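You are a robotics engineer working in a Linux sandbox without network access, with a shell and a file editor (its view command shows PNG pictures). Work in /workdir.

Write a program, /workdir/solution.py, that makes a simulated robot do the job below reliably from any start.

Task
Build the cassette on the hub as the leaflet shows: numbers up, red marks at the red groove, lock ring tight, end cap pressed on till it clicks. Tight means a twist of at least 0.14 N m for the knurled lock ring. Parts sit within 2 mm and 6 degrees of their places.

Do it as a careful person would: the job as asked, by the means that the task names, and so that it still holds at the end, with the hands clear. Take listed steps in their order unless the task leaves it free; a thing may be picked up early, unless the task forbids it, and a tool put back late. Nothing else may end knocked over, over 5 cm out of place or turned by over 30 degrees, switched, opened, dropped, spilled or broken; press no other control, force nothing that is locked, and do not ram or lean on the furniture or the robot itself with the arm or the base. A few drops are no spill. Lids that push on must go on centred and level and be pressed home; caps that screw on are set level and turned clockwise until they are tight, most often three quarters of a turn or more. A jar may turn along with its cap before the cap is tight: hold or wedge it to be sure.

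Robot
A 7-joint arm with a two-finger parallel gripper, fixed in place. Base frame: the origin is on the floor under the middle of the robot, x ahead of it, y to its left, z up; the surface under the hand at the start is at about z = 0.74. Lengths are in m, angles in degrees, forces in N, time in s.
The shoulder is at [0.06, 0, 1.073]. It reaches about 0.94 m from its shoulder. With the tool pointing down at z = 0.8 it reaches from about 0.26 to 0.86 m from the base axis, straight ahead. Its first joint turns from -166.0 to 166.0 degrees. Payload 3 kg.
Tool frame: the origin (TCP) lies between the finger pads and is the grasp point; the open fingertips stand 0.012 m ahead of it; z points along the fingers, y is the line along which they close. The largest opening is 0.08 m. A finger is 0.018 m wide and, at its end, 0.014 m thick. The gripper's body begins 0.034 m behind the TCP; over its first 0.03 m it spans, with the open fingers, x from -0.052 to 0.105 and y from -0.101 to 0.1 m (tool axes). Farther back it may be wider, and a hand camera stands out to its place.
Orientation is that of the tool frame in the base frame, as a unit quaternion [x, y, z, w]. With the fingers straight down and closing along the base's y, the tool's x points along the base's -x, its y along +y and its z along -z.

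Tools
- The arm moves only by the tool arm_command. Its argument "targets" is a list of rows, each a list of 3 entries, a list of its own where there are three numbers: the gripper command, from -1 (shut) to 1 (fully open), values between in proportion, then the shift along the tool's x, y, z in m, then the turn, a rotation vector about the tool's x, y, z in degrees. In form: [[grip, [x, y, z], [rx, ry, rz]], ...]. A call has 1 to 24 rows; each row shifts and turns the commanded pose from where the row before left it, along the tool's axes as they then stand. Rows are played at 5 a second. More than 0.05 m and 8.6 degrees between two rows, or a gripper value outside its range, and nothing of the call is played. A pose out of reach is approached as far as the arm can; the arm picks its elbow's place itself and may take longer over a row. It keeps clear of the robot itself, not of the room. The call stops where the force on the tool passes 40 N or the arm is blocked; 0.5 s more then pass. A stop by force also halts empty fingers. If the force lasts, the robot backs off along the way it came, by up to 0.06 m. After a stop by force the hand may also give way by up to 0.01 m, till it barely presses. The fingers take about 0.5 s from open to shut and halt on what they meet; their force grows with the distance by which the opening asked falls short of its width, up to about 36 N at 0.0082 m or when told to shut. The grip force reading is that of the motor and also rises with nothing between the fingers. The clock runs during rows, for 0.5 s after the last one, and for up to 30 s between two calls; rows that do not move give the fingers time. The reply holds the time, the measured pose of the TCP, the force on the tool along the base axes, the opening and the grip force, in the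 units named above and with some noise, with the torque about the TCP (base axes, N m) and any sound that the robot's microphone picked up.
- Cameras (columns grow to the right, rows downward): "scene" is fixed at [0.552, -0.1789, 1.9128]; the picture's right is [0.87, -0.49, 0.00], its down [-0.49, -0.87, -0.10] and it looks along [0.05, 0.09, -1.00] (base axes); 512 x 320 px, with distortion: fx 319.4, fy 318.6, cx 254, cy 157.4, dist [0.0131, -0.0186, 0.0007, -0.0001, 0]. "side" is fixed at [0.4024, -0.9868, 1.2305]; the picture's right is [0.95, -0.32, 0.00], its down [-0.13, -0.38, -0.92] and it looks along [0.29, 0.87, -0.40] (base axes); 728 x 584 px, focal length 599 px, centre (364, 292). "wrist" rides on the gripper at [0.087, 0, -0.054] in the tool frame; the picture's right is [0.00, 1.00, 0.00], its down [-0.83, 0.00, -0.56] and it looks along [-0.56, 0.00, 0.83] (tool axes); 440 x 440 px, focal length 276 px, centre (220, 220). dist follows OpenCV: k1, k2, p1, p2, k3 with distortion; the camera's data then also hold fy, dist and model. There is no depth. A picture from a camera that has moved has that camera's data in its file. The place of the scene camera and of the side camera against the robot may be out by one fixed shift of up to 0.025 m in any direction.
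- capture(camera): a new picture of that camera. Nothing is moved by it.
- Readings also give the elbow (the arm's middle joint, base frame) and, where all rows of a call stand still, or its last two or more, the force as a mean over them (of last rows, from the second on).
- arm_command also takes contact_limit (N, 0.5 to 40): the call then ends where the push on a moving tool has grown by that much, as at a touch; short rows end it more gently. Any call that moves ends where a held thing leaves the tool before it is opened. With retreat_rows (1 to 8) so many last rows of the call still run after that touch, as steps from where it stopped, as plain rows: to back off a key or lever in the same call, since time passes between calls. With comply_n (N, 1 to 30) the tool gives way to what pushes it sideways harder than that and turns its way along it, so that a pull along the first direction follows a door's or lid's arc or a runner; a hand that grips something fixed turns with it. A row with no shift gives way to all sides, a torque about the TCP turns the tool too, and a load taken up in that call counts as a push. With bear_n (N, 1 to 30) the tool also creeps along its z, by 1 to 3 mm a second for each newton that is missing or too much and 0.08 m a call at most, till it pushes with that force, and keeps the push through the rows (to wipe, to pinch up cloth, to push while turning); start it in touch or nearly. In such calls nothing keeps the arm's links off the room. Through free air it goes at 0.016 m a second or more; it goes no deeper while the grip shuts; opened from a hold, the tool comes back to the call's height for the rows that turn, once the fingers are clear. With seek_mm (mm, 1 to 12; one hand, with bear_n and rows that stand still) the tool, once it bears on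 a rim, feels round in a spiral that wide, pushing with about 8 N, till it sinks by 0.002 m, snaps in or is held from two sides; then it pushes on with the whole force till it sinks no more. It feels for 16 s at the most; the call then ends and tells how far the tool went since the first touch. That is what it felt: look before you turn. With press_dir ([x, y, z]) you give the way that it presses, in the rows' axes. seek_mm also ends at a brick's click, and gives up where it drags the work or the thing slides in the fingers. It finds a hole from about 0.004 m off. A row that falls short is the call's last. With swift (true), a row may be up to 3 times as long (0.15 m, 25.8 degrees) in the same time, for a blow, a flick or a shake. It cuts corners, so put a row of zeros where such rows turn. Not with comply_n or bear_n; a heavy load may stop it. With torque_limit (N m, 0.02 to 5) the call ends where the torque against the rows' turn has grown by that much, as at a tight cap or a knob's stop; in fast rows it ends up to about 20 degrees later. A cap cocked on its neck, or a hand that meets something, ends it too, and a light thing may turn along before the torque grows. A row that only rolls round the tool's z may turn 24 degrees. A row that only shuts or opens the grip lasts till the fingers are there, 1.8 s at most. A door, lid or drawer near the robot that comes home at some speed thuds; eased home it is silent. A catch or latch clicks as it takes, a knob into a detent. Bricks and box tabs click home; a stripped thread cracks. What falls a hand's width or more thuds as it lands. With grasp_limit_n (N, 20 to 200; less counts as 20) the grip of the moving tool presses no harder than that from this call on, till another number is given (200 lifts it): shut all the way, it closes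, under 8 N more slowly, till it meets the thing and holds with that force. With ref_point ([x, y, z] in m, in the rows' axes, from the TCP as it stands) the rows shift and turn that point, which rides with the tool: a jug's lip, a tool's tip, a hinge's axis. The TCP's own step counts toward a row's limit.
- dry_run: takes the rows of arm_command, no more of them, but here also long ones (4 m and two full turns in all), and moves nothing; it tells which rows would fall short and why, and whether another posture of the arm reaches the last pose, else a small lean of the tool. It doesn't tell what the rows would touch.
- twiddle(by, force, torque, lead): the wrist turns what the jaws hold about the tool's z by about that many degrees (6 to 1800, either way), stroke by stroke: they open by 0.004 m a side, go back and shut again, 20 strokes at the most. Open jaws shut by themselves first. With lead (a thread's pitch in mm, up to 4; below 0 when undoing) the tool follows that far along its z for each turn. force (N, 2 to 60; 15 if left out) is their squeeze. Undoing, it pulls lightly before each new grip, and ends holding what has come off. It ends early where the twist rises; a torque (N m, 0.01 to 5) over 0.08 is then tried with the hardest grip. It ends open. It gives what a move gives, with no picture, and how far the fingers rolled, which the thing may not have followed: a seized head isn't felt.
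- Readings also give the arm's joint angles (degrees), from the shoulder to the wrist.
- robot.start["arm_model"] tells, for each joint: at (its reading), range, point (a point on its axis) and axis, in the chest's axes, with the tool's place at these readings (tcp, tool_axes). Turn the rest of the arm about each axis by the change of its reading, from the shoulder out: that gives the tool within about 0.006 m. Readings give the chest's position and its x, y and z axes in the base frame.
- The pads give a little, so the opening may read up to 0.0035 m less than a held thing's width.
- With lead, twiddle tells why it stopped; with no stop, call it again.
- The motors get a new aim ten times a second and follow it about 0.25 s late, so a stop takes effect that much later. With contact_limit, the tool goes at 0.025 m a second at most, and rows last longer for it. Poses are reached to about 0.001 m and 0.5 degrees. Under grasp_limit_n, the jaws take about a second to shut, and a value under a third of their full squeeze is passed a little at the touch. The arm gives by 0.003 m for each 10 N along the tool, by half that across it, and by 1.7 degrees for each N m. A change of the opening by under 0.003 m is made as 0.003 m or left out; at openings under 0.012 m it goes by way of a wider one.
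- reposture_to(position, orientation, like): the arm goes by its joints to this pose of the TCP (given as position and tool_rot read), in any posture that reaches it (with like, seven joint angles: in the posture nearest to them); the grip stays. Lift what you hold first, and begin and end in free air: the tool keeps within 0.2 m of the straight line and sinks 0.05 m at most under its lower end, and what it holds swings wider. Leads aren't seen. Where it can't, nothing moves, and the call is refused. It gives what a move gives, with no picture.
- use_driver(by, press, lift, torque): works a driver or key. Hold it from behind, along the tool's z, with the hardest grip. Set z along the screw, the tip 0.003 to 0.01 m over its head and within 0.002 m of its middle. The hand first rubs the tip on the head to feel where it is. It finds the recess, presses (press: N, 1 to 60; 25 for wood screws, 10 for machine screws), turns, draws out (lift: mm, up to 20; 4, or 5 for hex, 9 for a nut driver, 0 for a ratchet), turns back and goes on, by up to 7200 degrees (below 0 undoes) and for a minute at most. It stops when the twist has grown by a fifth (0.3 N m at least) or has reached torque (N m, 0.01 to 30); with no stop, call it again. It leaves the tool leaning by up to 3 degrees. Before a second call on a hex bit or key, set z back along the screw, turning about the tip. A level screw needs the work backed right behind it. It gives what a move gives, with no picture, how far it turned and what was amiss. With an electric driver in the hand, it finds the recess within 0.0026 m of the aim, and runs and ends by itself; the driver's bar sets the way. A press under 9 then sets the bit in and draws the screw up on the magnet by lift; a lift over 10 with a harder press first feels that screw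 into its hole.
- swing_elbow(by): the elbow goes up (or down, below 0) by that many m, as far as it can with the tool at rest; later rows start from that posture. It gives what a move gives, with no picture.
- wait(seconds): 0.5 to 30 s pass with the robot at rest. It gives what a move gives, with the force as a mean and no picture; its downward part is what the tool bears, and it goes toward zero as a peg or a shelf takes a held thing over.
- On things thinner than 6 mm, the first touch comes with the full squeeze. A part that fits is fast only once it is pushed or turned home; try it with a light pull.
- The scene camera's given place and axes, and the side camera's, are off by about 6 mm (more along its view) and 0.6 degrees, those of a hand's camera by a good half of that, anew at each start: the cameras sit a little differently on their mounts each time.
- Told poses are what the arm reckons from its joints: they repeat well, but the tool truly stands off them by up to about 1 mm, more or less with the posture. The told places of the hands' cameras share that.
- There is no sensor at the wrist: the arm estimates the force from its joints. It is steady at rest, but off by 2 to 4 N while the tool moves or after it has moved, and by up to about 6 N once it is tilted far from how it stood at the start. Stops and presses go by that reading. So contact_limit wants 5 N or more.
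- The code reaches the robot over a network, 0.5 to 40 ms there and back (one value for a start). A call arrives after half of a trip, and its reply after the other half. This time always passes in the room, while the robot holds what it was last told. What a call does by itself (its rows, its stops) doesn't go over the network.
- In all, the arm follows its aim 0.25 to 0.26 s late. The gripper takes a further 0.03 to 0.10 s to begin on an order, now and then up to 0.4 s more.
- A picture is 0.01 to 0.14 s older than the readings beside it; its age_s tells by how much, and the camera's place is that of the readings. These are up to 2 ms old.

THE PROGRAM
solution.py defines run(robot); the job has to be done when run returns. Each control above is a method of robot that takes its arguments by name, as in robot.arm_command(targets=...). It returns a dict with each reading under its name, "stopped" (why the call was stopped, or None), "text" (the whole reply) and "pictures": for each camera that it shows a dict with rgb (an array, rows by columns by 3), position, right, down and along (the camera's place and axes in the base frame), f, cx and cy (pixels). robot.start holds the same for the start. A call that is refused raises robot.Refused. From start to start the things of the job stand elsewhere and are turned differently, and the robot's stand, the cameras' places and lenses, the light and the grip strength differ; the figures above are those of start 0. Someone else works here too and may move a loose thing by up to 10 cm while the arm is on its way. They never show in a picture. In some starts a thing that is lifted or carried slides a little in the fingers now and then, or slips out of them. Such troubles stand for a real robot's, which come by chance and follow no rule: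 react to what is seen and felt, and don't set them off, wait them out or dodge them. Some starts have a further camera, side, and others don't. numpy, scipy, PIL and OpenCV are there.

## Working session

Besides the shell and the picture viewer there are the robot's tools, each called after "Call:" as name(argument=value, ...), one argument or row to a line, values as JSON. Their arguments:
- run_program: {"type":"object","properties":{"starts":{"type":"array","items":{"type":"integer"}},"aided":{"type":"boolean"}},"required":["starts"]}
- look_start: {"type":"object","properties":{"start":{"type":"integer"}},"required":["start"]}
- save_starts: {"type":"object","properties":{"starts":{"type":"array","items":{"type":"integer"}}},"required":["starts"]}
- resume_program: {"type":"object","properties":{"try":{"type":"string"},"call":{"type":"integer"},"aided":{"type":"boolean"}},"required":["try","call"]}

Start 0 reads:
clock: 0.0
position: [0.4873, 0.2361, 1.1591]
tool_rot: [0.0, 1.0, 0.0, 0.0]
ft_force: [0.0, 0.0, 0.0]
ft_torque: [0.0, 0.0, 0.0]
opening: 0.0799
finger_force: 0.1
joint angles: [27.9, -13.1, 0.9, 120.1, 0.2, 73.0, 28.8]
elbow: [0.0668, 0.005, 1.399]
chest position: [-0.0001, 0.0001, 1.073]
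chest axes: [[1.0, 0.0, 0.0], [0.0, 1.0, 0.0], [0.0, 0.0, 1.0]]
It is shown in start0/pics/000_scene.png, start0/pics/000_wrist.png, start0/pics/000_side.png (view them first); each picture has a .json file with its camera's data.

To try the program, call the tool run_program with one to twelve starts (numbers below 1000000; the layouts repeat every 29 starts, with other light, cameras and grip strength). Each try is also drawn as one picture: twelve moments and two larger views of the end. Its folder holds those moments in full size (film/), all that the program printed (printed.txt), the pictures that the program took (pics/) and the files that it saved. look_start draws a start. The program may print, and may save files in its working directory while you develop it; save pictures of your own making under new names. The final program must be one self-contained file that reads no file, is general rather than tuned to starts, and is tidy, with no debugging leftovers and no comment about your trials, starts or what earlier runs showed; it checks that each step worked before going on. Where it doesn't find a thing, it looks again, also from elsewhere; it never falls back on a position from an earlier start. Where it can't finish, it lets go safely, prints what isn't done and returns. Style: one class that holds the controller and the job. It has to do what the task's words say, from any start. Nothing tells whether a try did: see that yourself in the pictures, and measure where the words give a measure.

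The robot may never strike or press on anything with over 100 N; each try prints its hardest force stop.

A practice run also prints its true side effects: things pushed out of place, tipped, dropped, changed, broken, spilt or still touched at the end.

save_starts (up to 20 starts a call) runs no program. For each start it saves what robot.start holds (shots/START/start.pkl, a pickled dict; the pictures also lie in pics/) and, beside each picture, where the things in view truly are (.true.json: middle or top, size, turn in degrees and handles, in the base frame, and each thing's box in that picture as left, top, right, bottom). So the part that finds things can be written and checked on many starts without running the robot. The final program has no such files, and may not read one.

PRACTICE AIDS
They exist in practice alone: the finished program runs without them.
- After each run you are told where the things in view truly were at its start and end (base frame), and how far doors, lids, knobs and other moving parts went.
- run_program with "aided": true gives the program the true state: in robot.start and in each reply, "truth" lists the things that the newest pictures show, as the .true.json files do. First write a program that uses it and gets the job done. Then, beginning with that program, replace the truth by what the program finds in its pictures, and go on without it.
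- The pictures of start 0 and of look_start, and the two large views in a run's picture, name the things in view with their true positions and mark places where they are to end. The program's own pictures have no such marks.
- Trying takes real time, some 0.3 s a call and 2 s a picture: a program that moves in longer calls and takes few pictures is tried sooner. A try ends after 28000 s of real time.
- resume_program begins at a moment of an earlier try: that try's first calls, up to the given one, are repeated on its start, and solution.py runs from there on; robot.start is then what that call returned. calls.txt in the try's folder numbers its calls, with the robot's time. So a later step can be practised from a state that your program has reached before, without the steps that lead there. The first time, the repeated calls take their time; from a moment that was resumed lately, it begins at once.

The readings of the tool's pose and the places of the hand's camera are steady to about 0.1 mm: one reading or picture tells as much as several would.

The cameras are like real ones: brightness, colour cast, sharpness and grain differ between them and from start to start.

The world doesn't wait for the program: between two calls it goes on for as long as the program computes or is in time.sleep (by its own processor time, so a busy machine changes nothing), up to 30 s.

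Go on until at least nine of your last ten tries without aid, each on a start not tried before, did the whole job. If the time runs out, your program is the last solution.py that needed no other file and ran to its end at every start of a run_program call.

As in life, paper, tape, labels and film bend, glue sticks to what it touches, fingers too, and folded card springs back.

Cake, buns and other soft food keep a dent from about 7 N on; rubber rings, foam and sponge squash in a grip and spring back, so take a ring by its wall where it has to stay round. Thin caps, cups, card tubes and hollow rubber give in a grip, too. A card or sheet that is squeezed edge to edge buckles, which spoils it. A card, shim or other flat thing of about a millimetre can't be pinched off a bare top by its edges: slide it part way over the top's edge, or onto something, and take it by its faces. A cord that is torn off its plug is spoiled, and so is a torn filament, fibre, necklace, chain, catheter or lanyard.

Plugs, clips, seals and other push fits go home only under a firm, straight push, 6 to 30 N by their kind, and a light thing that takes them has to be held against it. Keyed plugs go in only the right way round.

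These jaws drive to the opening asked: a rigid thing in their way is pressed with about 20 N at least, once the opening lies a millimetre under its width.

```bash
cd /workdir; ls -laR . | head -50; cat start0/pics/*.json; nproc; free -g; python3 -c "import numpy, scipy, cv2, PIL; print(numpy.__version__, scipy.__version__, cv2.__version__, PIL.__version__)"
```

```text
.:
total 16
drwxr-xr-x  4 agent agent 4096 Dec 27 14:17 .
drwxr-xr-x 22 root  root  4096 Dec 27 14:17 ..
drwxr-xr-x  2 agent agent 4096 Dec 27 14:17 pics
drwxr-xr-x  3 agent agent 4096 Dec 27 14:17 start0

./pics:
total 8
drwxr-xr-x 2 agent agent 4096 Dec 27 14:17 .
drwxr-xr-x 4 agent agent 4096 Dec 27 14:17 ..

./start0:
total 12
drwxr-xr-x 3 agent agent 4096 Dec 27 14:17 .
drwxr-xr-x 4 agent agent 4096 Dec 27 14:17 ..
drwxr-xr-x 2 agent agent 4096 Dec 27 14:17 pics

./start0/pics:
total 1216
drwxr-xr-x 2 agent agent   4096 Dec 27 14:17 .
drwxr-xr-x 3 agent agent   4096 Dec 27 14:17 ..
-rw-r--r-- 1 agent agent    276 Jan  1  1970 000_scene.json
-rw-r--r-- 1 agent agent 307906 Jan  1  1970 000_scene.png
-rw-r--r-- 1 agent agent    197 Jan  1  1970 000_side.json
-rw-r--r-- 1 agent agent 614533 Jan  1  1970 000_side.png
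-rw-r--r-- 1 agent agent    187 Jan  1  1970 000_wrist.json
-rw-r--r-- 1 agent agent 291487 Jan  1  1970 000_wrist.png
{"position": [0.552, -0.1789, 1.9128], "right": [0.8731, -0.4876, 0.0], "down": [-0.4853, -0.8689, -0.0974], "along": [0.0475, 0.085, -0.9952], "f": 319.4, "cx": 254.0, "cy": 157.4, "fy": 318.6, "dist": [0.0131, -0.0186, 0.0007, -0.0001, 0], "model": "radial", "age_s": 0.111}{"position": [0.4024, -0.9868, 1.2305], "right": [0.9475, -0.3199, 0.0], "down": [-0.1284, -0.3802, -0.916], "along": [0.293, 0.8678, -0.4013], "f": 599.1, "cx": 364.0, "cy": 292.0, "age_s": 0.135}{"position": [0.4015, 0.2361, 1.2134], "right": [-0.0, 1.0, -0.0], "down": [0.8268, 0.0, 0.5624], "along": [0.5624, 0.0001, -0.8268], "f": 275.9, "cx": 220.0, "cy": 220.0, "age_s": 0.115}2
               total        used        free      shared  buff/cache   available
Mem:               3           0           3           0           0           3
Swap:              0           0           0
2.3.5 1.16.1 4.12.0 12.3.0
```

View /workdir/start0/pics/000_scene.png

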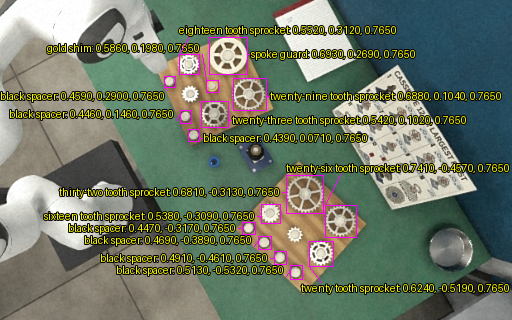

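View /workdir/start0/pics/000_wrist.png

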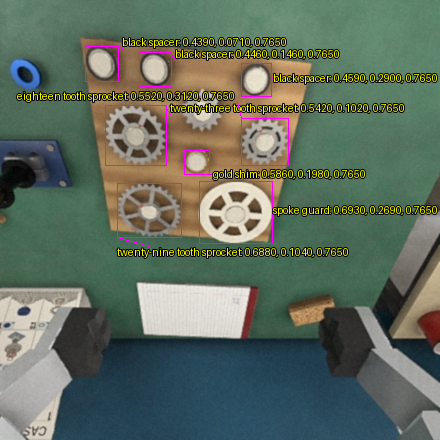

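View /workdir/start0/pics/000_side.png

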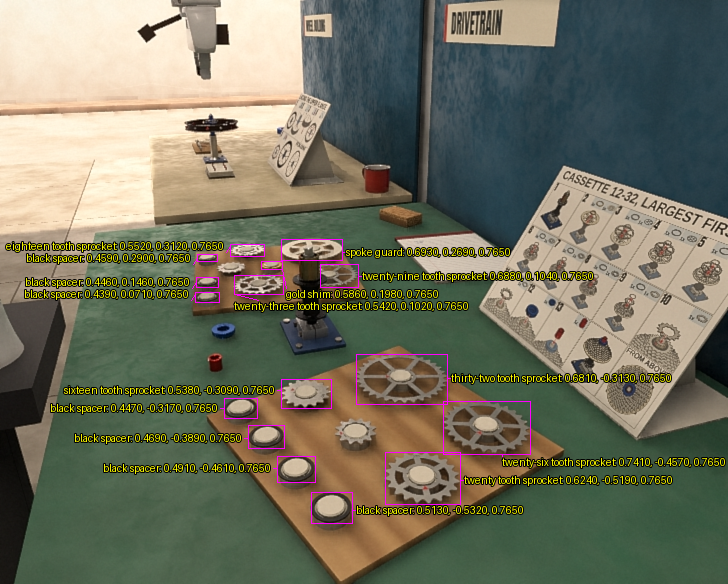

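Call:
save_starts(
  starts=[0,1,2,3,4,5,6,7,8,9,10,11,12,13,14,15,16,17,18,19],
)

```text
shots/0: start.pkl, pics/000_scene.true.json, pics/000_wrist.true.json, pics/000_side.true.json
shots/1: start.pkl, pics/000_scene.true.json, pics/000_wrist.true.json, pics/000_side.true.json
shots/2: start.pkl, pics/000_scene.true.json, pics/000_wrist.true.json, pics/000_side.true.json
shots/3: start.pkl, pics/000_scene.true.json, pics/000_wrist.true.json, pics/000_side.true.json
shots/4: start.pkl, pics/000_scene.true.json, pics/000_wrist.true.json, pics/000_side.true.json
shots/5: start.pkl, pics/000_scene.true.json, pics/000_wrist.true.json, pics/000_side.true.json
shots/6: start.pkl, pics/000_scene.true.json, pics/000_wrist.true.json, pics/000_side.true.json
shots/7: start.pkl, pics/000_scene.true.json, pics/000_wrist.true.json, pics/000_side.true.json
shots/8: start.pkl, pics/000_scene.true.json, pics/000_wrist.true.json, pics/000_side.true.json
shots/9: start.pkl, pics/000_scene.true.json, pics/000_wrist.true.json, pics/000_side.true.json
shots/10: start.pkl, pics/000_scene.true.json, pics/000_wrist.true.json, pics/000_side.true.json
shots/11: start.pkl, pics/000_scene.true.json, pics/000_wrist.true.json, pics/000_side.true.json
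shots/12: start.pkl, pics/000_scene.true.json, pics/000_wrist.true.json, pics/000_side.true.json
shots/13: start.pkl, pics/000_scene.true.json, pics/000_wrist.true.json, pics/000_side.true.json
shots/14: start.pkl, pics/000_scene.true.json, pics/000_wrist.true.json, pics/000_side.true.json
shots/15: start.pkl, pics/000_scene.true.json, pics/000_wrist.true.json, pics/000_side.true.json
shots/16: start.pkl, pics/000_scene.true.json, pics/000_wrist.true.json, pics/000_side.true.json
shots/17: start.pkl, pics/000_scene.true.json, pics/000_wrist.true.json, pics/000_side.true.json
shots/18: start.pkl, pics/000_scene.true.json, pics/000_wrist.true.json, pics/000_side.true.json
shots/19: start.pkl, pics/000_scene.true.json, pics/000_wrist.true.json, pics/000_side.true.json
```

```bash
cd /workdir; ls -R shots/0; cat shots/0/pics/000_scene.true.json; echo; python3 -c "
import pickle
d=pickle.load(open('shots/0/start.pkl','rb'))
for k,v in d.items():
    if k!='pictures': print(k, v)
for k,v in d['pictures'].items():
    print(k, {a:(b if a!='rgb' else b.shape) for a,b in v.items()})
"
```

```text
shots/0:
pics
start.pkl

shots/0/pics:
000_scene.json
000_scene.png
000_scene.true.json
000_side.json
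000_side.png
000_side.true.json
000_wrist.json
000_wrist.png
000_wrist.true.json
{"time_s": 0.0, "things": [{"name": "spoke guard", "centre": [0.693, 0.269, 0.765], "size": [0.141, 0.141, 0.002], "yaw": -95.0, "tilt": 0, "foot_top_z": [0.764, 0.766], "box": [209, 37, 247, 74]}, {"name": "gold shim", "centre": [0.586, 0.198, 0.765], "size": [0.042, 0.043, 0.002], "yaw": -95.0, "tilt": 0, "foot_top_z": [0.764, 0.766], "box": [206, 80, 218, 92]}, {"name": "thirty-two tooth sprocket", "centre": [0.681, -0.313, 0.765], "size": [0.134, 0.134, 0.002], "yaw": -108.0, "tilt": 0, "foot_top_z": [0.764, 0.766], "box": [286, 175, 323, 213]}, {"name": "black spacer", "centre": [0.439, 0.071, 0.765], "size": [0.042, 0.043, 0.002], "yaw": -95.0, "tilt": 0, "foot_top_z": [0.764, 0.766], "box": [188, 129, 199, 141]}, {"name": "twenty-nine tooth sprocket", "centre": [0.688, 0.104, 0.765], "size": [0.121, 0.121, 0.002], "yaw": -45.0, "tilt": 0, "foot_top_z": [0.764, 0.766], "box": [233, 78, 266, 110]}, {"name": "black spacer", "centre": [0.446, 0.146, 0.765], "size": [0.042, 0.043, 0.002], "yaw": -95.0, "tilt": 0, "foot_top_z": [0.764, 0.766], "box": [180, 110, 191, 123]}, {"name": "twenty-six tooth sprocket", "centre": [0.741, -0.457, 0.765], "size": [0.109, 0.109, 0.002], "yaw": -53.0, "tilt": 0, "foot_top_z": [0.764, 0.766], "box": [325, 205, 356, 237]}, {"name": "black spacer", "centre": [0.447, -0.317, 0.765], "size": [0.042, 0.043, 0.002], "yaw": -73.0, "tilt": 0, "foot_top_z": [0.764, 0.766], "box": [242, 222, 255, 234]}, {"name": "twenty-three tooth sprocket", "centre": [0.542, 0.102, 0.765], "size": [0.097, 0.097, 0.002], "yaw": -120.0, "tilt": 0, "foot_top_z": [0.764, 0.766], "box": [201, 101, 228, 127]}, {"name": "black spacer", "centre": [0.469, -0.389, 0.765], "size": [0.042, 0.043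, 0.002], "yaw": -73.0, "tilt": 0, "foot_top_z": [0.764, 0.766], "box": [258, 236, 271, 249]}, {"name": "twenty tooth sprocket", "centre": [0.624, -0.519, 0.765], "size": [0.085, 0.085, 0.002], "yaw": -13.0, "tilt": 0, "foot_top_z": [0.764, 0.766], "box": [309, 241, 333, 266]}, {"name": "black spacer", "centre": [0.491, -0.461, 0.765], "size": [0.042, 0.043, 0.002], "yaw": -73.0, "tilt": 0, "foot_top_z": [0.764, 0.766], "box": [274, 251, 286, 264]}, {"name": "eighteen tooth sprocket", "centre": [0.552, 0.312, 0.765], "size": [0.077, 0.077, 0.002], "yaw": -65.0, "tilt": 0, "foot_top_z": [0.764, 0.766], "box": [179, 54, 199, 74]}, {"name": "black spacer", "centre": [0.513, -0.532, 0.765], "size": [0.042, 0.043, 0.002], "yaw": -73.0, "tilt": 0, "foot_top_z": [0.764, 0.766], "box": [290, 265, 302, 279]}, {"name": "sixteen tooth sprocket", "centre": [0.538, -0.309, 0.765], "size": [0.068, 0.067, 0.002], "yaw": -128.0, "tilt": 0, "foot_top_z": [0.764, 0.766], "box": [261, 204, 280, 223]}, {"name": "black spacer", "centre": [0.459, 0.29, 0.765], "size": [0.042, 0.043, 0.002], "yaw": -95.0, "tilt": 0, "foot_top_z": [0.764, 0.766], "box": [164, 76, 175, 87]}]}
stopped None
text clock: 0.0
position: [0.4873, 0.2361, 1.1591]
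tool_rot: [0.0, 1.0, 0.0, 0.0]
ft_force: [0.0, 0.0, 0.0]
ft_torque: [0.0, 0.0, 0.0]
opening: 0.0799
finger_force: 0.1
joint angles: [27.9, -13.1, 0.9, 120.1, 0.2, 73.0, 28.8]
elbow: [0.0668, 0.005, 1.399]
chest position: [-0.0001, 0.0001, 1.073]
chest axes: [[1.0, 0.0, 0.0], [0.0, 1.0, 0.0], [0.0, 0.0, 1.0]]
clock 0.0
position [0.4873, 0.2361, 1.1591]
tool_rot [0.0, 1.0, 0.0, 0.0]
ft_force [0.0, 0.0, 0.0]
ft_torque [0.0, 0.0, 0.0]
opening 0.0799
finger_force 0.1
joint angles [27.9, -13.1, 0.9, 120.1, 0.2, 73.0, 28.8]
elbow [0.0668, 0.005, 1.399]
chest position [-0.0001, 0.0001, 1.073]
chest axes [[1.0, 0.0, 0.0], [0.0, 1.0, 0.0], [0.0, 0.0, 1.0]]
arm_model {'at': [27.92, -13.07, 0.92, 120.07, 0.19, 72.97, 28.8], 'range': [[-164.0, 164.0], [-99.0, 99.0], [-164.0, 164.0], [6.0, 174.0], [-164.0, 164.0], [-33.0, 179.0], [-209.0, 119.0]], 'point': [[0.06, 0.0, 0.0], [0.06, 0.0, 0.0], [-0.0031, -0.0335, 0.3078], [0.0673, 0.0053, 0.3265], [0.4102, 0.1938, 0.2931], [0.4102, 0.1938, 0.2931], [0.4874, 0.2361, 0.1861]], 'axis': [[0.0, 0.0, 1.0], [-0.4682, 0.8836, 0.0], [-0.1998, -0.1059, 0.9741], [-0.4819, 0.8762, -0.0036], [0.8384, 0.4599, -0.2925], [-0.4811, 0.8767, -0.0004], [0.0006, -0.0002, -1.0]], 'slides': [False, False, False, False, False, False, False], 'tcp': [0.4875, 0.2361, 0.0861], 'tool_axes': [[-1.0, 0.0007, -0.0006], [0.0007, 1.0, -0.0002], [0.0006, -0.0002, -1.0]]}
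scene {'position': array([ 0.552 , -0.1789,  1.9128]), 'right': array([ 0.8731, -0.4876,  0.    ]), 'down': array([-0.4853, -0.8689, -0.0974]), 'along': array([ 0.0475,  0.085 , -0.9952]), 'f': 319.4, 'cx': 254.0, 'cy': 157.4, 'fy': 318.6, 'dist': array([ 0.0131, -0.0186,  0.0007, -0.0001,  0.    ]), 'model': 'radial', 'age_s': 0.111, 'rgb': (320, 512, 3)}
wrist {'position': array([0.4015, 0.2361, 1.2134]), 'right': array([-0.,  1., -0.]), 'down': array([0.8268, 0.    , 0.5624]), 'along': array([ 5.624e-01,  1.000e-04, -8.268e-01]), 'f': 275.9, 'cx': 220.0, 'cy': 220.0, 'age_s': 0.115, 'rgb': (440, 440, 3)}
side {'position': array([ 0.4024, -0.9868,  1.2305]), 'right': array([ 0.9475, -0.3199,  0.    ]), 'down': array([-0.1284, -0.3802, -0.916 ]), 'along': array([ 0.293 ,  0.8678, -0.4013]), 'f': 599.1, 'cx': 364.0, 'cy': 292.0, 'age_s': 0.135, 'rgb': (584, 728, 3)}
```

Call:
save_starts(
  starts=[20,21,22,23,24,25,26,27,28],
)

```text
shots/20: start.pkl, pics/000_scene.true.json, pics/000_wrist.true.json, pics/000_side.true.json
shots/21: start.pkl, pics/000_scene.true.json, pics/000_wrist.true.json, pics/000_side.true.json
shots/22: start.pkl, pics/000_scene.true.json, pics/000_wrist.true.json, pics/000_side.true.json
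shots/23: start.pkl, pics/000_scene.true.json, pics/000_wrist.true.json, pics/000_side.true.json
shots/24: start.pkl, pics/000_scene.true.json, pics/000_wrist.true.json, pics/000_side.true.json
shots/25: start.pkl, pics/000_scene.true.json, pics/000_wrist.true.json, pics/000_side.true.json
shots/26: start.pkl, pics/000_scene.true.json, pics/000_wrist.true.json, pics/000_side.true.json
shots/27: start.pkl, pics/000_scene.true.json, pics/000_wrist.true.json, pics/000_side.true.json
shots/28: start.pkl, pics/000_scene.true.json, pics/000_wrist.true.json, pics/000_side.true.json
```

```bash
cd /workdir; mkdir -p tmp; cat > util.py <<'E'
import pickle, json, numpy as np, cv2
def load(s): return pickle.load(open(f'/workdir/shots/{s}/start.pkl','rb'))
def save(name,rgb,scale=1,interp=cv2.INTER_CUBIC):
    if scale!=1: rgb=cv2.resize(rgb,None,fx=scale,fy=scale,interpolation=interp)
    cv2.imwrite(f'/workdir/tmp/{name}.png',rgb[...,::-1] if rgb.ndim==3 else rgb)
E
python3 -c "
from util import *
d=load(0)
s=d['pictures']['side']['rgb']
save('leaf',s[150:450,470:728],4)
save('hub',s[220:400,170:400],5)
save('scene0',d['pictures']['scene']['rgb'],3)
save('wrist0',d['pictures']['wrist']['rgb'],2.5)
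for i in range(29):
    d=load(i); print(i,list(d['pictures']),d['position'],d['tool_rot'],d['chest position'], d['pictures']['scene']['position'], d['pictures']['scene']['f'],d['pictures']['scene']['rgb'].shape,d['pictures']['wrist']['f'],d['pictures']['wrist']['rgb'].shape)
"
```

```text
0 ['scene', 'wrist', 'side'] [0.4873, 0.2361, 1.1591] [0.0, 1.0, 0.0, 0.0] [-0.0001, 0.0001, 1.073] [ 0.552  -0.1789  1.9128] 319.4 (320, 512, 3) 275.9 (440, 440, 3)
1 ['scene', 'wrist', 'side'] [0.257, 0.4974, 1.1691] [0.0, 1.0, 0.0, 0.0] [0.0, 0.0, 1.073] [0.1509 0.0172 2.2754] 431.9 (320, 512, 3) 275.9 (440, 440, 3)
2 ['scene', 'wrist', 'side'] [0.2294, 0.4653, 1.1173] [-0.001, 1.0, 0.0, 0.0] [0.0002, 0.0001, 1.073] [0.3631 0.0902 1.9644] 341.6 (320, 512, 3) 275.9 (440, 440, 3)
3 ['scene', 'wrist', 'side'] [0.5264, 0.0259, 1.163] [-0.001, 1.0, 0.0, 0.001] [-0.0, -0.0, 1.0731] [ 0.4545 -0.355   1.8699] 324.8 (320, 512, 3) 275.9 (440, 440, 3)
4 ['scene', 'wrist', 'side'] [0.4265, 0.0728, 1.0913] [0.0, 1.0, 0.0, 0.0] [-0.0001, -0.0, 1.073] [ 0.3289 -0.4266  1.872 ] 367.6 (320, 512, 3) 275.9 (440, 440, 3)
5 ['scene', 'wrist', 'side'] [0.4422, -0.1203, 1.161] [0.001, 1.0, 0.0, -0.001] [-0.0001, 0.0002, 1.0731] [ 0.4282 -0.3886  1.8426] 362.0 (320, 512, 3) 275.9 (440, 440, 3)
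6 ['scene', 'wrist', 'side'] [0.404, 0.1342, 1.1707] [0.0, 1.0, 0.0, 0.0] [-0.0001, -0.0001, 1.073] [ 0.3199 -0.2998  1.8975] 425.7 (320, 512, 3) 275.9 (440, 440, 3)
7 ['scene', 'wrist', 'side'] [0.4975, 0.2207, 1.0976] [-0.001, 1.0, -0.001, 0.001] [0.0001, 0.0, 1.0729] [0.7953 0.0049 1.9314] 399.1 (320, 512, 3) 275.9 (440, 440, 3)
8 ['scene', 'wrist', 'side'] [0.3947, -0.0504, 1.1704] [0.001, 1.0, 0.0, 0.0] [0.0001, -0.0002, 1.0731] [ 0.3916 -0.226   1.9197] 409.3 (320, 512, 3) 275.9 (440, 440, 3)
9 ['scene', 'wrist', 'side'] [0.4343, -0.0192, 1.1001] [0.0, 1.0, 0.0, 0.0] [-0.0, -0.0001, 1.073] [ 0.414  -0.0299  1.9217] 425.7 (320, 512, 3) 275.9 (440, 440, 3)
10 ['scene', 'wrist', 'side'] [0.5393, 0.036, 1.0924] [0.0, 1.0, 0.0, 0.0] [0.0, -0.0001, 1.073] [0.7913 0.0744 2.2453] 431.9 (320, 512, 3) 275.9 (440, 440, 3)
11 ['scene', 'wrist', 'side'] [0.5054, 0.2362, 1.0954] [0.0, 1.0, 0.0, 0.0] [0.0, 0.0, 1.073] [ 0.4236 -0.1846  1.8361] 431.6 (320, 512, 3) 275.9 (440, 440, 3)
12 ['scene', 'wrist', 'side'] [0.3173, 0.4612, 1.0946] [0.001, 1.0, 0.0, -0.001] [-0.0002, -0.0001, 1.0729] [ 0.706  -0.1179  1.997 ] 368.9 (320, 512, 3) 275.9 (440, 440, 3)
13 ['scene', 'wrist', 'side'] [0.3586, 0.1996, 1.1493] [-0.002, 1.0, 0.0, 0.0] [0.0, -0.0001, 1.073] [ 0.2497 -0.365   2.2953] 431.9 (320, 512, 3) 275.9 (440, 440, 3)
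14 ['scene', 'wrist', 'side'] [0.4891, 0.2685, 1.1787] [0.0, 1.0, 0.0, 0.0] [-0.0002, -0.0001, 1.0729] [ 0.3068 -0.2407  1.8721] 410.2 (320, 512, 3) 275.9 (440, 440, 3)
15 ['scene', 'wrist', 'side'] [0.494, -0.2188, 1.1808] [0.0, 1.0, 0.0, 0.0] [0.0001, -0.0, 1.073] [ 0.9196 -0.0159  1.9308] 351.0 (320, 512, 3) 275.9 (440, 440, 3)
16 ['scene', 'wrist', 'side'] [0.3773, 0.1332, 1.1418] [0.0, 1.0, 0.0, 0.0] [0.0002, 0.0001, 1.073] [ 0.3697 -0.3045  1.8876] 361.8 (320, 512, 3) 275.9 (440, 440, 3)
17 ['scene', 'wrist', 'side'] [0.3583, 0.2003, 1.1344] [0.0, 1.0, 0.001, 0.0] [0.0, -0.0001, 1.0732] [0.779  0.0219 1.9052] 386.4 (320, 512, 3) 275.9 (440, 440, 3)
18 ['scene', 'wrist', 'side'] [0.4042, 0.0724, 1.1059] [0.0, 1.0, 0.0, 0.0] [-0.0001, 0.0, 1.0731] [0.5931 0.032  1.9615] 314.6 (320, 512, 3) 275.9 (440, 440, 3)
19 ['scene', 'wrist', 'side'] [0.5234, 0.1713, 1.1775] [0.001, 1.0, 0.0, 0.0] [-0.0, -0.0001, 1.0731] [ 0.6713 -0.2045  1.8825] 321.0 (320, 512, 3) 275.9 (440, 440, 3)
20 ['scene', 'wrist', 'side'] [0.2943, 0.4768, 1.1187] [0.0, 1.0, 0.001, 0.0] [0.0001, 0.0, 1.0731] [ 0.3447 -0.3682  1.904 ] 407.2 (320, 512, 3) 275.9 (440, 440, 3)
21 ['scene', 'wrist', 'side'] [0.3515, 0.3408, 1.1058] [0.0, 1.0, 0.0, 0.0] [0.0002, -0.0001, 1.0729] [0.404  0.2507 1.9323] 321.9 (320, 512, 3) 275.9 (440, 440, 3)
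22 ['scene', 'wrist', 'side'] [0.3269, 0.226, 1.1815] [0.0, 1.0, -0.001, 0.0] [-0.0, -0.0001, 1.073] [ 0.3367 -0.083   1.8871] 431.9 (320, 512, 3) 275.9 (440, 440, 3)
23 ['scene', 'wrist', 'side'] [0.5114, -0.0179, 1.0864] [0.002, 1.0, 0.0, 0.0] [-0.0001, 0.0001, 1.073] [0.1892 0.289  2.1566] 431.9 (320, 512, 3) 275.9 (440, 440, 3)
24 ['scene', 'wrist', 'side'] [0.3307, 0.2272, 1.1459] [0.0, 1.0, 0.001, 0.0] [-0.0, -0.0001, 1.073] [0.3172 0.2038 1.8449] 385.5 (320, 512, 3) 275.9 (440, 440, 3)
25 ['scene', 'wrist', 'side'] [0.4281, -0.2484, 1.1323] [0.004, 1.0, 0.002, 0.0] [0.0, -0.0, 1.073] [0.4342 0.1287 1.8341] 308.8 (320, 512, 3) 275.9 (440, 440, 3)
26 ['scene', 'wrist', 'side'] [0.3498, 0.4372, 1.0901] [0.0, 1.0, 0.0, 0.0] [-0.0, -0.0001, 1.073] [ 0.754  -0.0999  1.9682] 431.9 (320, 512, 3) 275.9 (440, 440, 3)
27 ['scene', 'wrist', 'side'] [0.5268, 0.0626, 1.1446] [0.001, 1.0, 0.0, 0.0] [0.0001, -0.0001, 1.0729] [ 0.4349 -0.3287  1.8639] 324.1 (320, 512, 3) 275.9 (440, 440, 3)
28 ['scene', 'wrist', 'side'] [0.2793, 0.4311, 1.1777] [0.0, 1.0, 0.0, 0.0] [-0.0, 0.0001, 1.073] [ 0.2727 -0.1067  1.9413] 431.9 (320, 512, 3) 275.9 (440, 440, 3)
```

View /workdir/tmp/leaf.png

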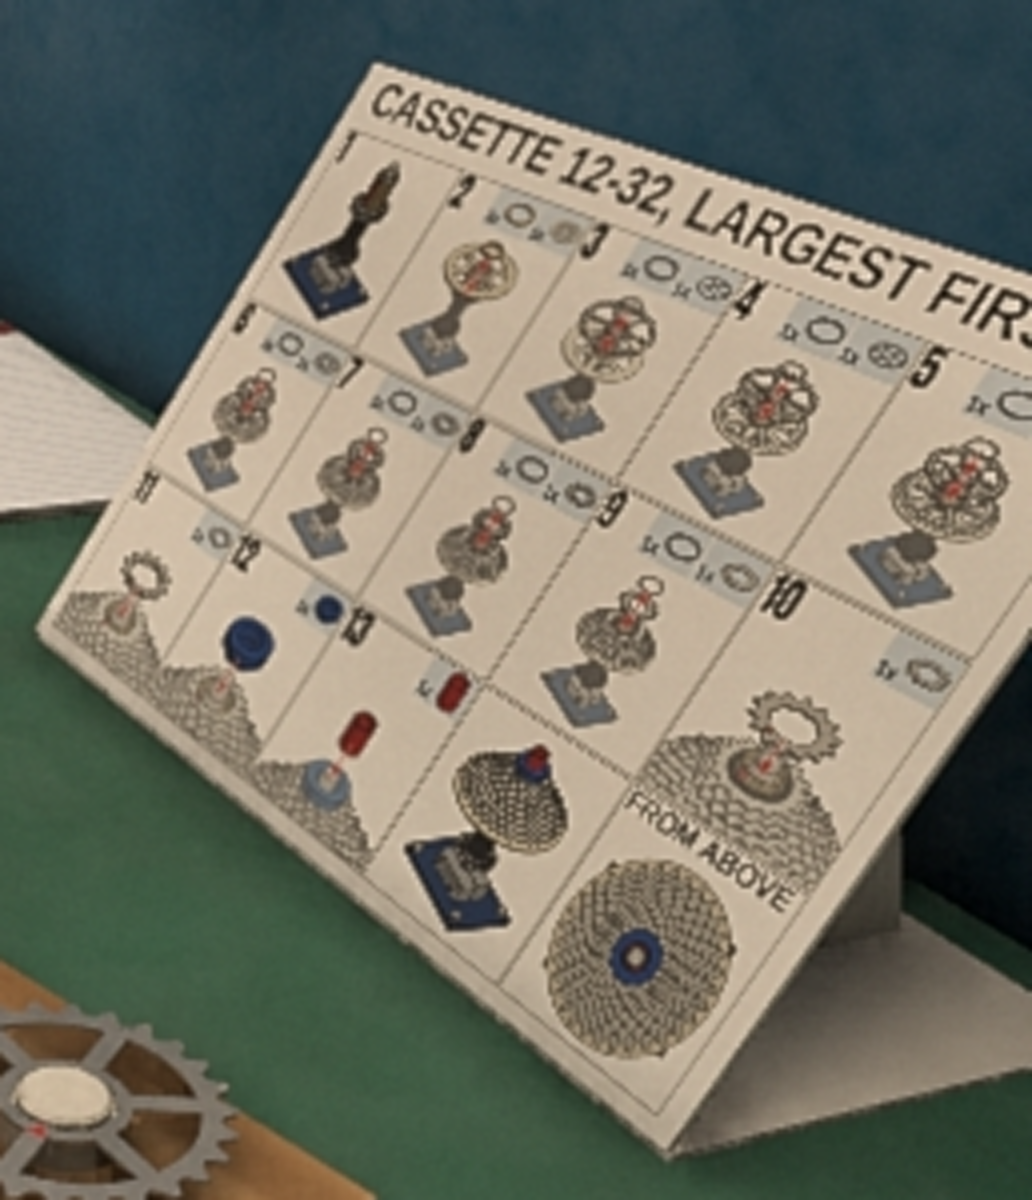

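View /workdir/tmp/hub.png

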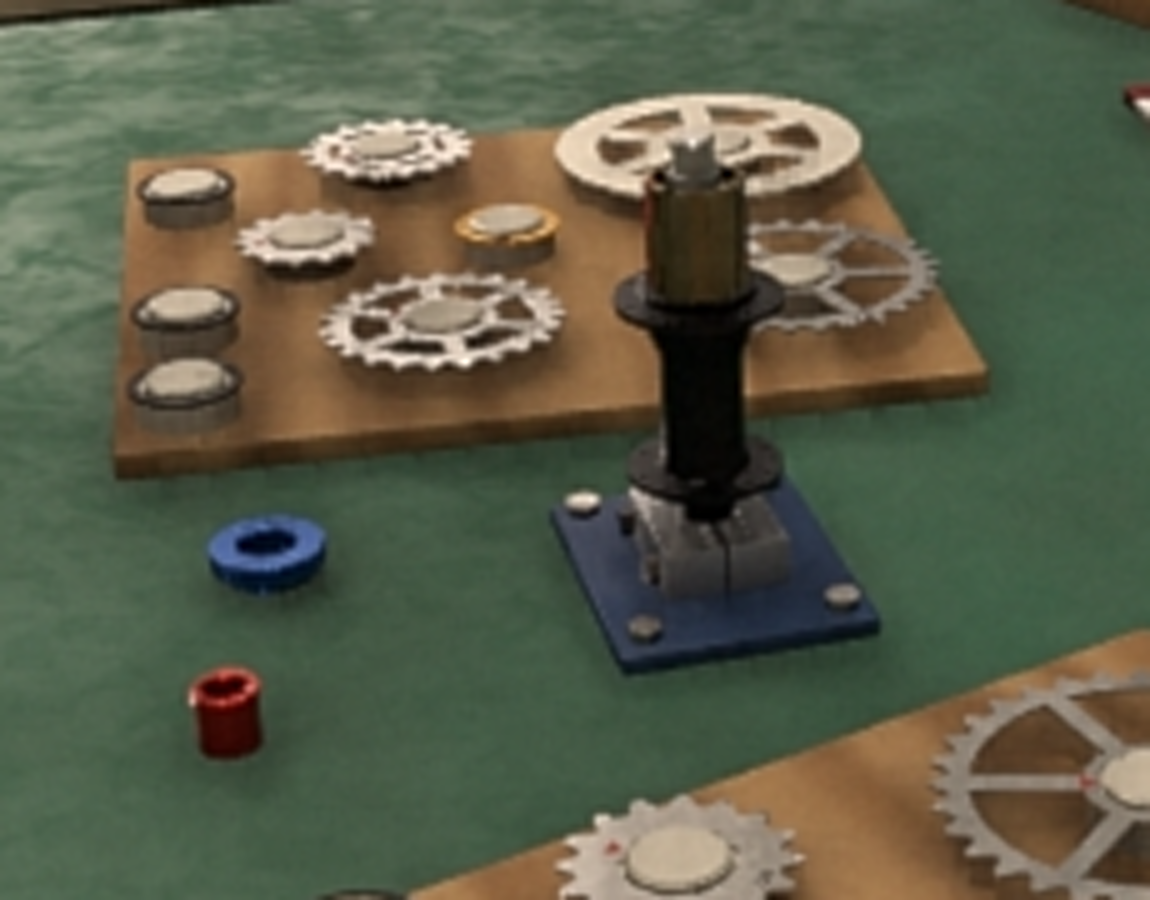

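View /workdir/tmp/scene0.png

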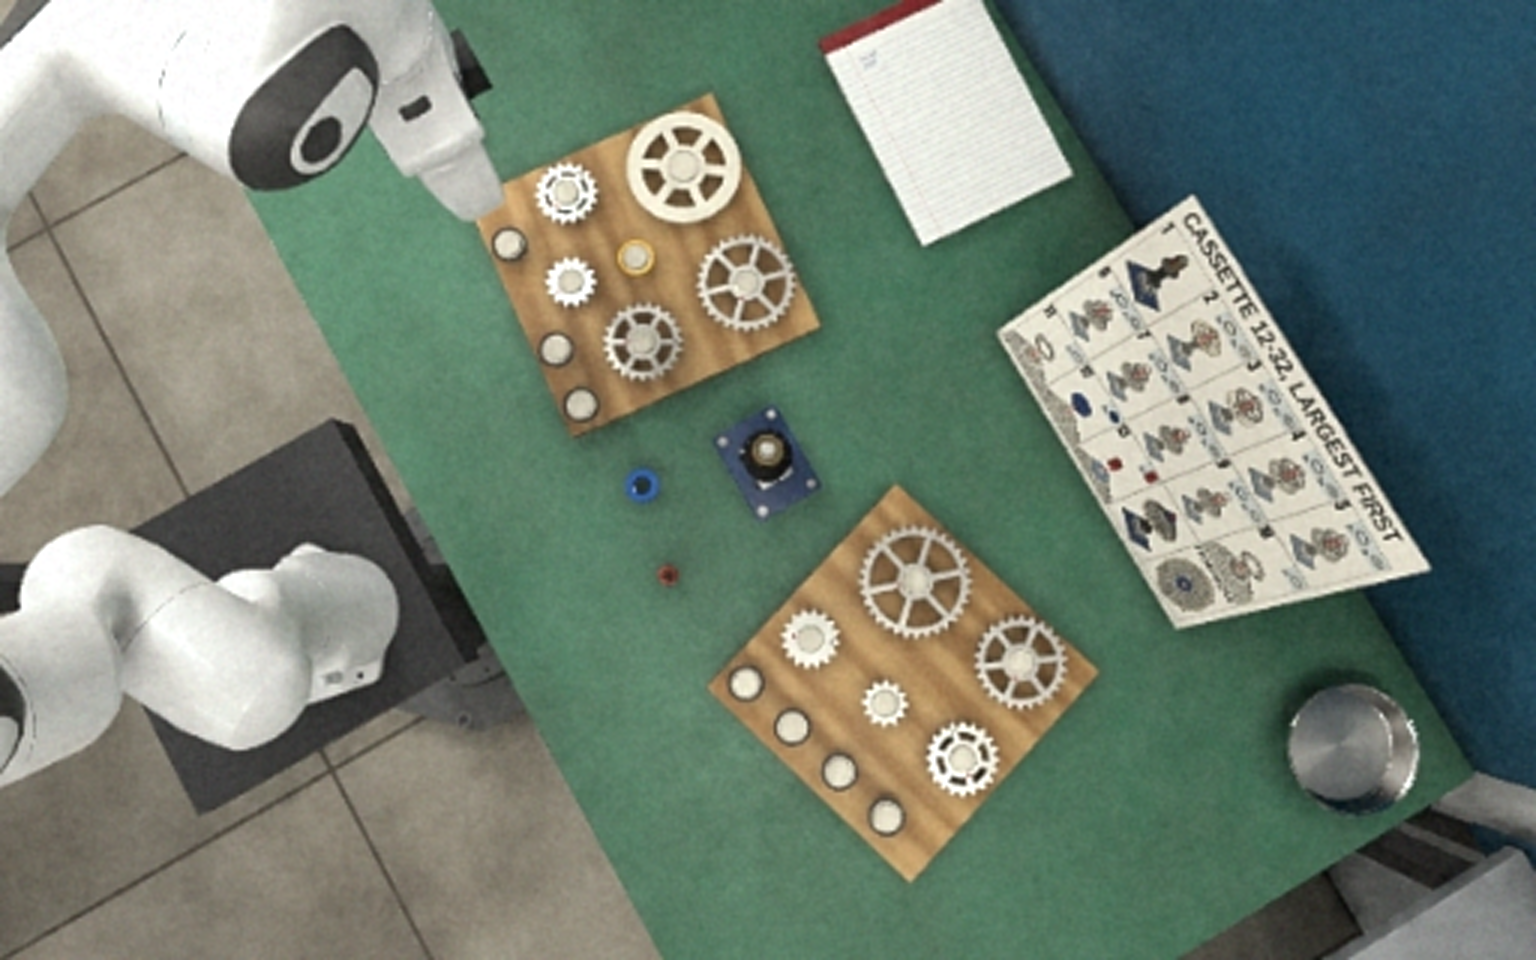

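```bash
cd /workdir; python3 -c "
from util import *
for k in range(3):
    ims=[]
    for i in range(k*12,k*12+12):
        if i<29:
            im=load(i)['pictures']['scene']['rgb'].copy(); cv2.putText(im,str(i),(5,20),0,0.7,(255,255,0),2)
        else: im=np.zeros((320,512,3),np.uint8)
        ims.append(im)
    save(f'scenes{k}',np.vstack([np.hstack(ims[r*3:r*3+3]) for r in range(4)]))
for i in range(29):
    names={}
    for c in ['scene','wrist','side']:
        for t in json.load(open(f'shots/{i}/pics/000_{c}.true.json'))['things']:
            names[(t['name'],tuple(t['centre']))]=t
    print(i,len(names),sorted(set(n[0][:12] for n in names)))
"
```

```text
0 16 ['black spacer', 'eighteen too', 'gold shim', 'sixteen toot', 'spoke guard', 'thirty-two t', 'twenty tooth', 'twenty-nine ', 'twenty-six t', 'twenty-three']
1 16 ['black spacer', 'eighteen too', 'gold shim', 'sixteen toot', 'spoke guard', 'thirty-two t', 'twenty tooth', 'twenty-nine ', 'twenty-six t', 'twenty-three']
2 16 ['black spacer', 'eighteen too', 'gold shim', 'sixteen toot', 'spoke guard', 'thirty-two t', 'twenty tooth', 'twenty-nine ', 'twenty-six t', 'twenty-three']
3 16 ['black spacer', 'eighteen too', 'gold shim', 'sixteen toot', 'spoke guard', 'thirty-two t', 'twenty tooth', 'twenty-nine ', 'twenty-six t', 'twenty-three']
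4 16 ['black spacer', 'eighteen too', 'gold shim', 'sixteen toot', 'spoke guard', 'thirty-two t', 'twenty tooth', 'twenty-nine ', 'twenty-six t', 'twenty-three']
5 16 ['black spacer', 'eighteen too', 'gold shim', 'sixteen toot', 'spoke guard', 'thirty-two t', 'twenty tooth', 'twenty-nine ', 'twenty-six t', 'twenty-three']
6 16 ['black spacer', 'eighteen too', 'gold shim', 'sixteen toot', 'spoke guard', 'thirty-two t', 'twenty tooth', 'twenty-nine ', 'twenty-six t', 'twenty-three']
7 16 ['black spacer', 'eighteen too', 'gold shim', 'sixteen toot', 'spoke guard', 'thirty-two t', 'twenty tooth', 'twenty-nine ', 'twenty-six t', 'twenty-three']
8 16 ['black spacer', 'eighteen too', 'gold shim', 'sixteen toot', 'spoke guard', 'thirty-two t', 'twenty tooth', 'twenty-nine ', 'twenty-six t', 'twenty-three']
9 16 ['black spacer', 'eighteen too', 'gold shim', 'sixteen toot', 'spoke guard', 'thirty-two t', 'twenty tooth', 'twenty-nine ', 'twenty-six t', 'twenty-three']
10 16 ['black spacer', 'eighteen too', 'gold shim', 'sixteen toot', 'spoke guard', 'thirty-two t', 'twenty tooth', 'twenty-nine ', 'twenty-six t', 'twenty-three']
11 16 ['black spacer', 'eighteen too', 'gold shim', 'sixteen toot', 'spoke guard', 'thirty-two t', 'twenty tooth', 'twenty-nine ', 'twenty-six t', 'twenty-three']
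12 16 ['black spacer', 'eighteen too', 'gold shim', 'sixteen toot', 'spoke guard', 'thirty-two t', 'twenty tooth', 'twenty-nine ', 'twenty-six t', 'twenty-three']
13 16 ['black spacer', 'eighteen too', 'gold shim', 'sixteen toot', 'spoke guard', 'thirty-two t', 'twenty tooth', 'twenty-nine ', 'twenty-six t', 'twenty-three']
14 16 ['black spacer', 'eighteen too', 'gold shim', 'sixteen toot', 'spoke guard', 'thirty-two t', 'twenty tooth', 'twenty-nine ', 'twenty-six t', 'twenty-three']
15 16 ['black spacer', 'eighteen too', 'gold shim', 'sixteen toot', 'spoke guard', 'thirty-two t', 'twenty tooth', 'twenty-nine ', 'twenty-six t', 'twenty-three']
16 16 ['black spacer', 'eighteen too', 'gold shim', 'sixteen toot', 'spoke guard', 'thirty-two t', 'twenty tooth', 'twenty-nine ', 'twenty-six t', 'twenty-three']
17 16 ['black spacer', 'eighteen too', 'gold shim', 'sixteen toot', 'spoke guard', 'thirty-two t', 'twenty tooth', 'twenty-nine ', 'twenty-six t', 'twenty-three']
18 16 ['black spacer', 'eighteen too', 'gold shim', 'sixteen toot', 'spoke guard', 'thirty-two t', 'twenty tooth', 'twenty-nine ', 'twenty-six t', 'twenty-three']
19 16 ['black spacer', 'eighteen too', 'gold shim', 'sixteen toot', 'spoke guard', 'thirty-two t', 'twenty tooth', 'twenty-nine ', 'twenty-six t', 'twenty-three']
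20 16 ['black spacer', 'eighteen too', 'gold shim', 'sixteen toot', 'spoke guard', 'thirty-two t', 'twenty tooth', 'twenty-nine ', 'twenty-six t', 'twenty-three']
21 16 ['black spacer', 'eighteen too', 'gold shim', 'sixteen toot', 'spoke guard', 'thirty-two t', 'twenty tooth', 'twenty-nine ', 'twenty-six t', 'twenty-three']
22 16 ['black spacer', 'eighteen too', 'gold shim', 'sixteen toot', 'spoke guard', 'thirty-two t', 'twenty tooth', 'twenty-nine ', 'twenty-six t', 'twenty-three']
23 16 ['black spacer', 'eighteen too', 'gold shim', 'sixteen toot', 'spoke guard', 'thirty-two t', 'twenty tooth', 'twenty-nine ', 'twenty-six t', 'twenty-three']
24 16 ['black spacer', 'eighteen too', 'gold shim', 'sixteen toot', 'spoke guard', 'thirty-two t', 'twenty tooth', 'twenty-nine ', 'twenty-six t', 'twenty-three']
25 16 ['black spacer', 'eighteen too', 'gold shim', 'sixteen toot', 'spoke guard', 'thirty-two t', 'twenty tooth', 'twenty-nine ', 'twenty-six t', 'twenty-three']
26 16 ['black spacer', 'eighteen too', 'gold shim', 'sixteen toot', 'spoke guard', 'thirty-two t', 'twenty tooth', 'twenty-nine ', 'twenty-six t', 'twenty-three']
27 16 ['black spacer', 'eighteen too', 'gold shim', 'sixteen toot', 'spoke guard', 'thirty-two t', 'twenty tooth', 'twenty-nine ', 'twenty-six t', 'twenty-three']
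28 16 ['black spacer', 'eighteen too', 'gold shim', 'sixteen toot', 'spoke guard', 'thirty-two t', 'twenty tooth', 'twenty-nine ', 'twenty-six t', 'twenty-three']
```

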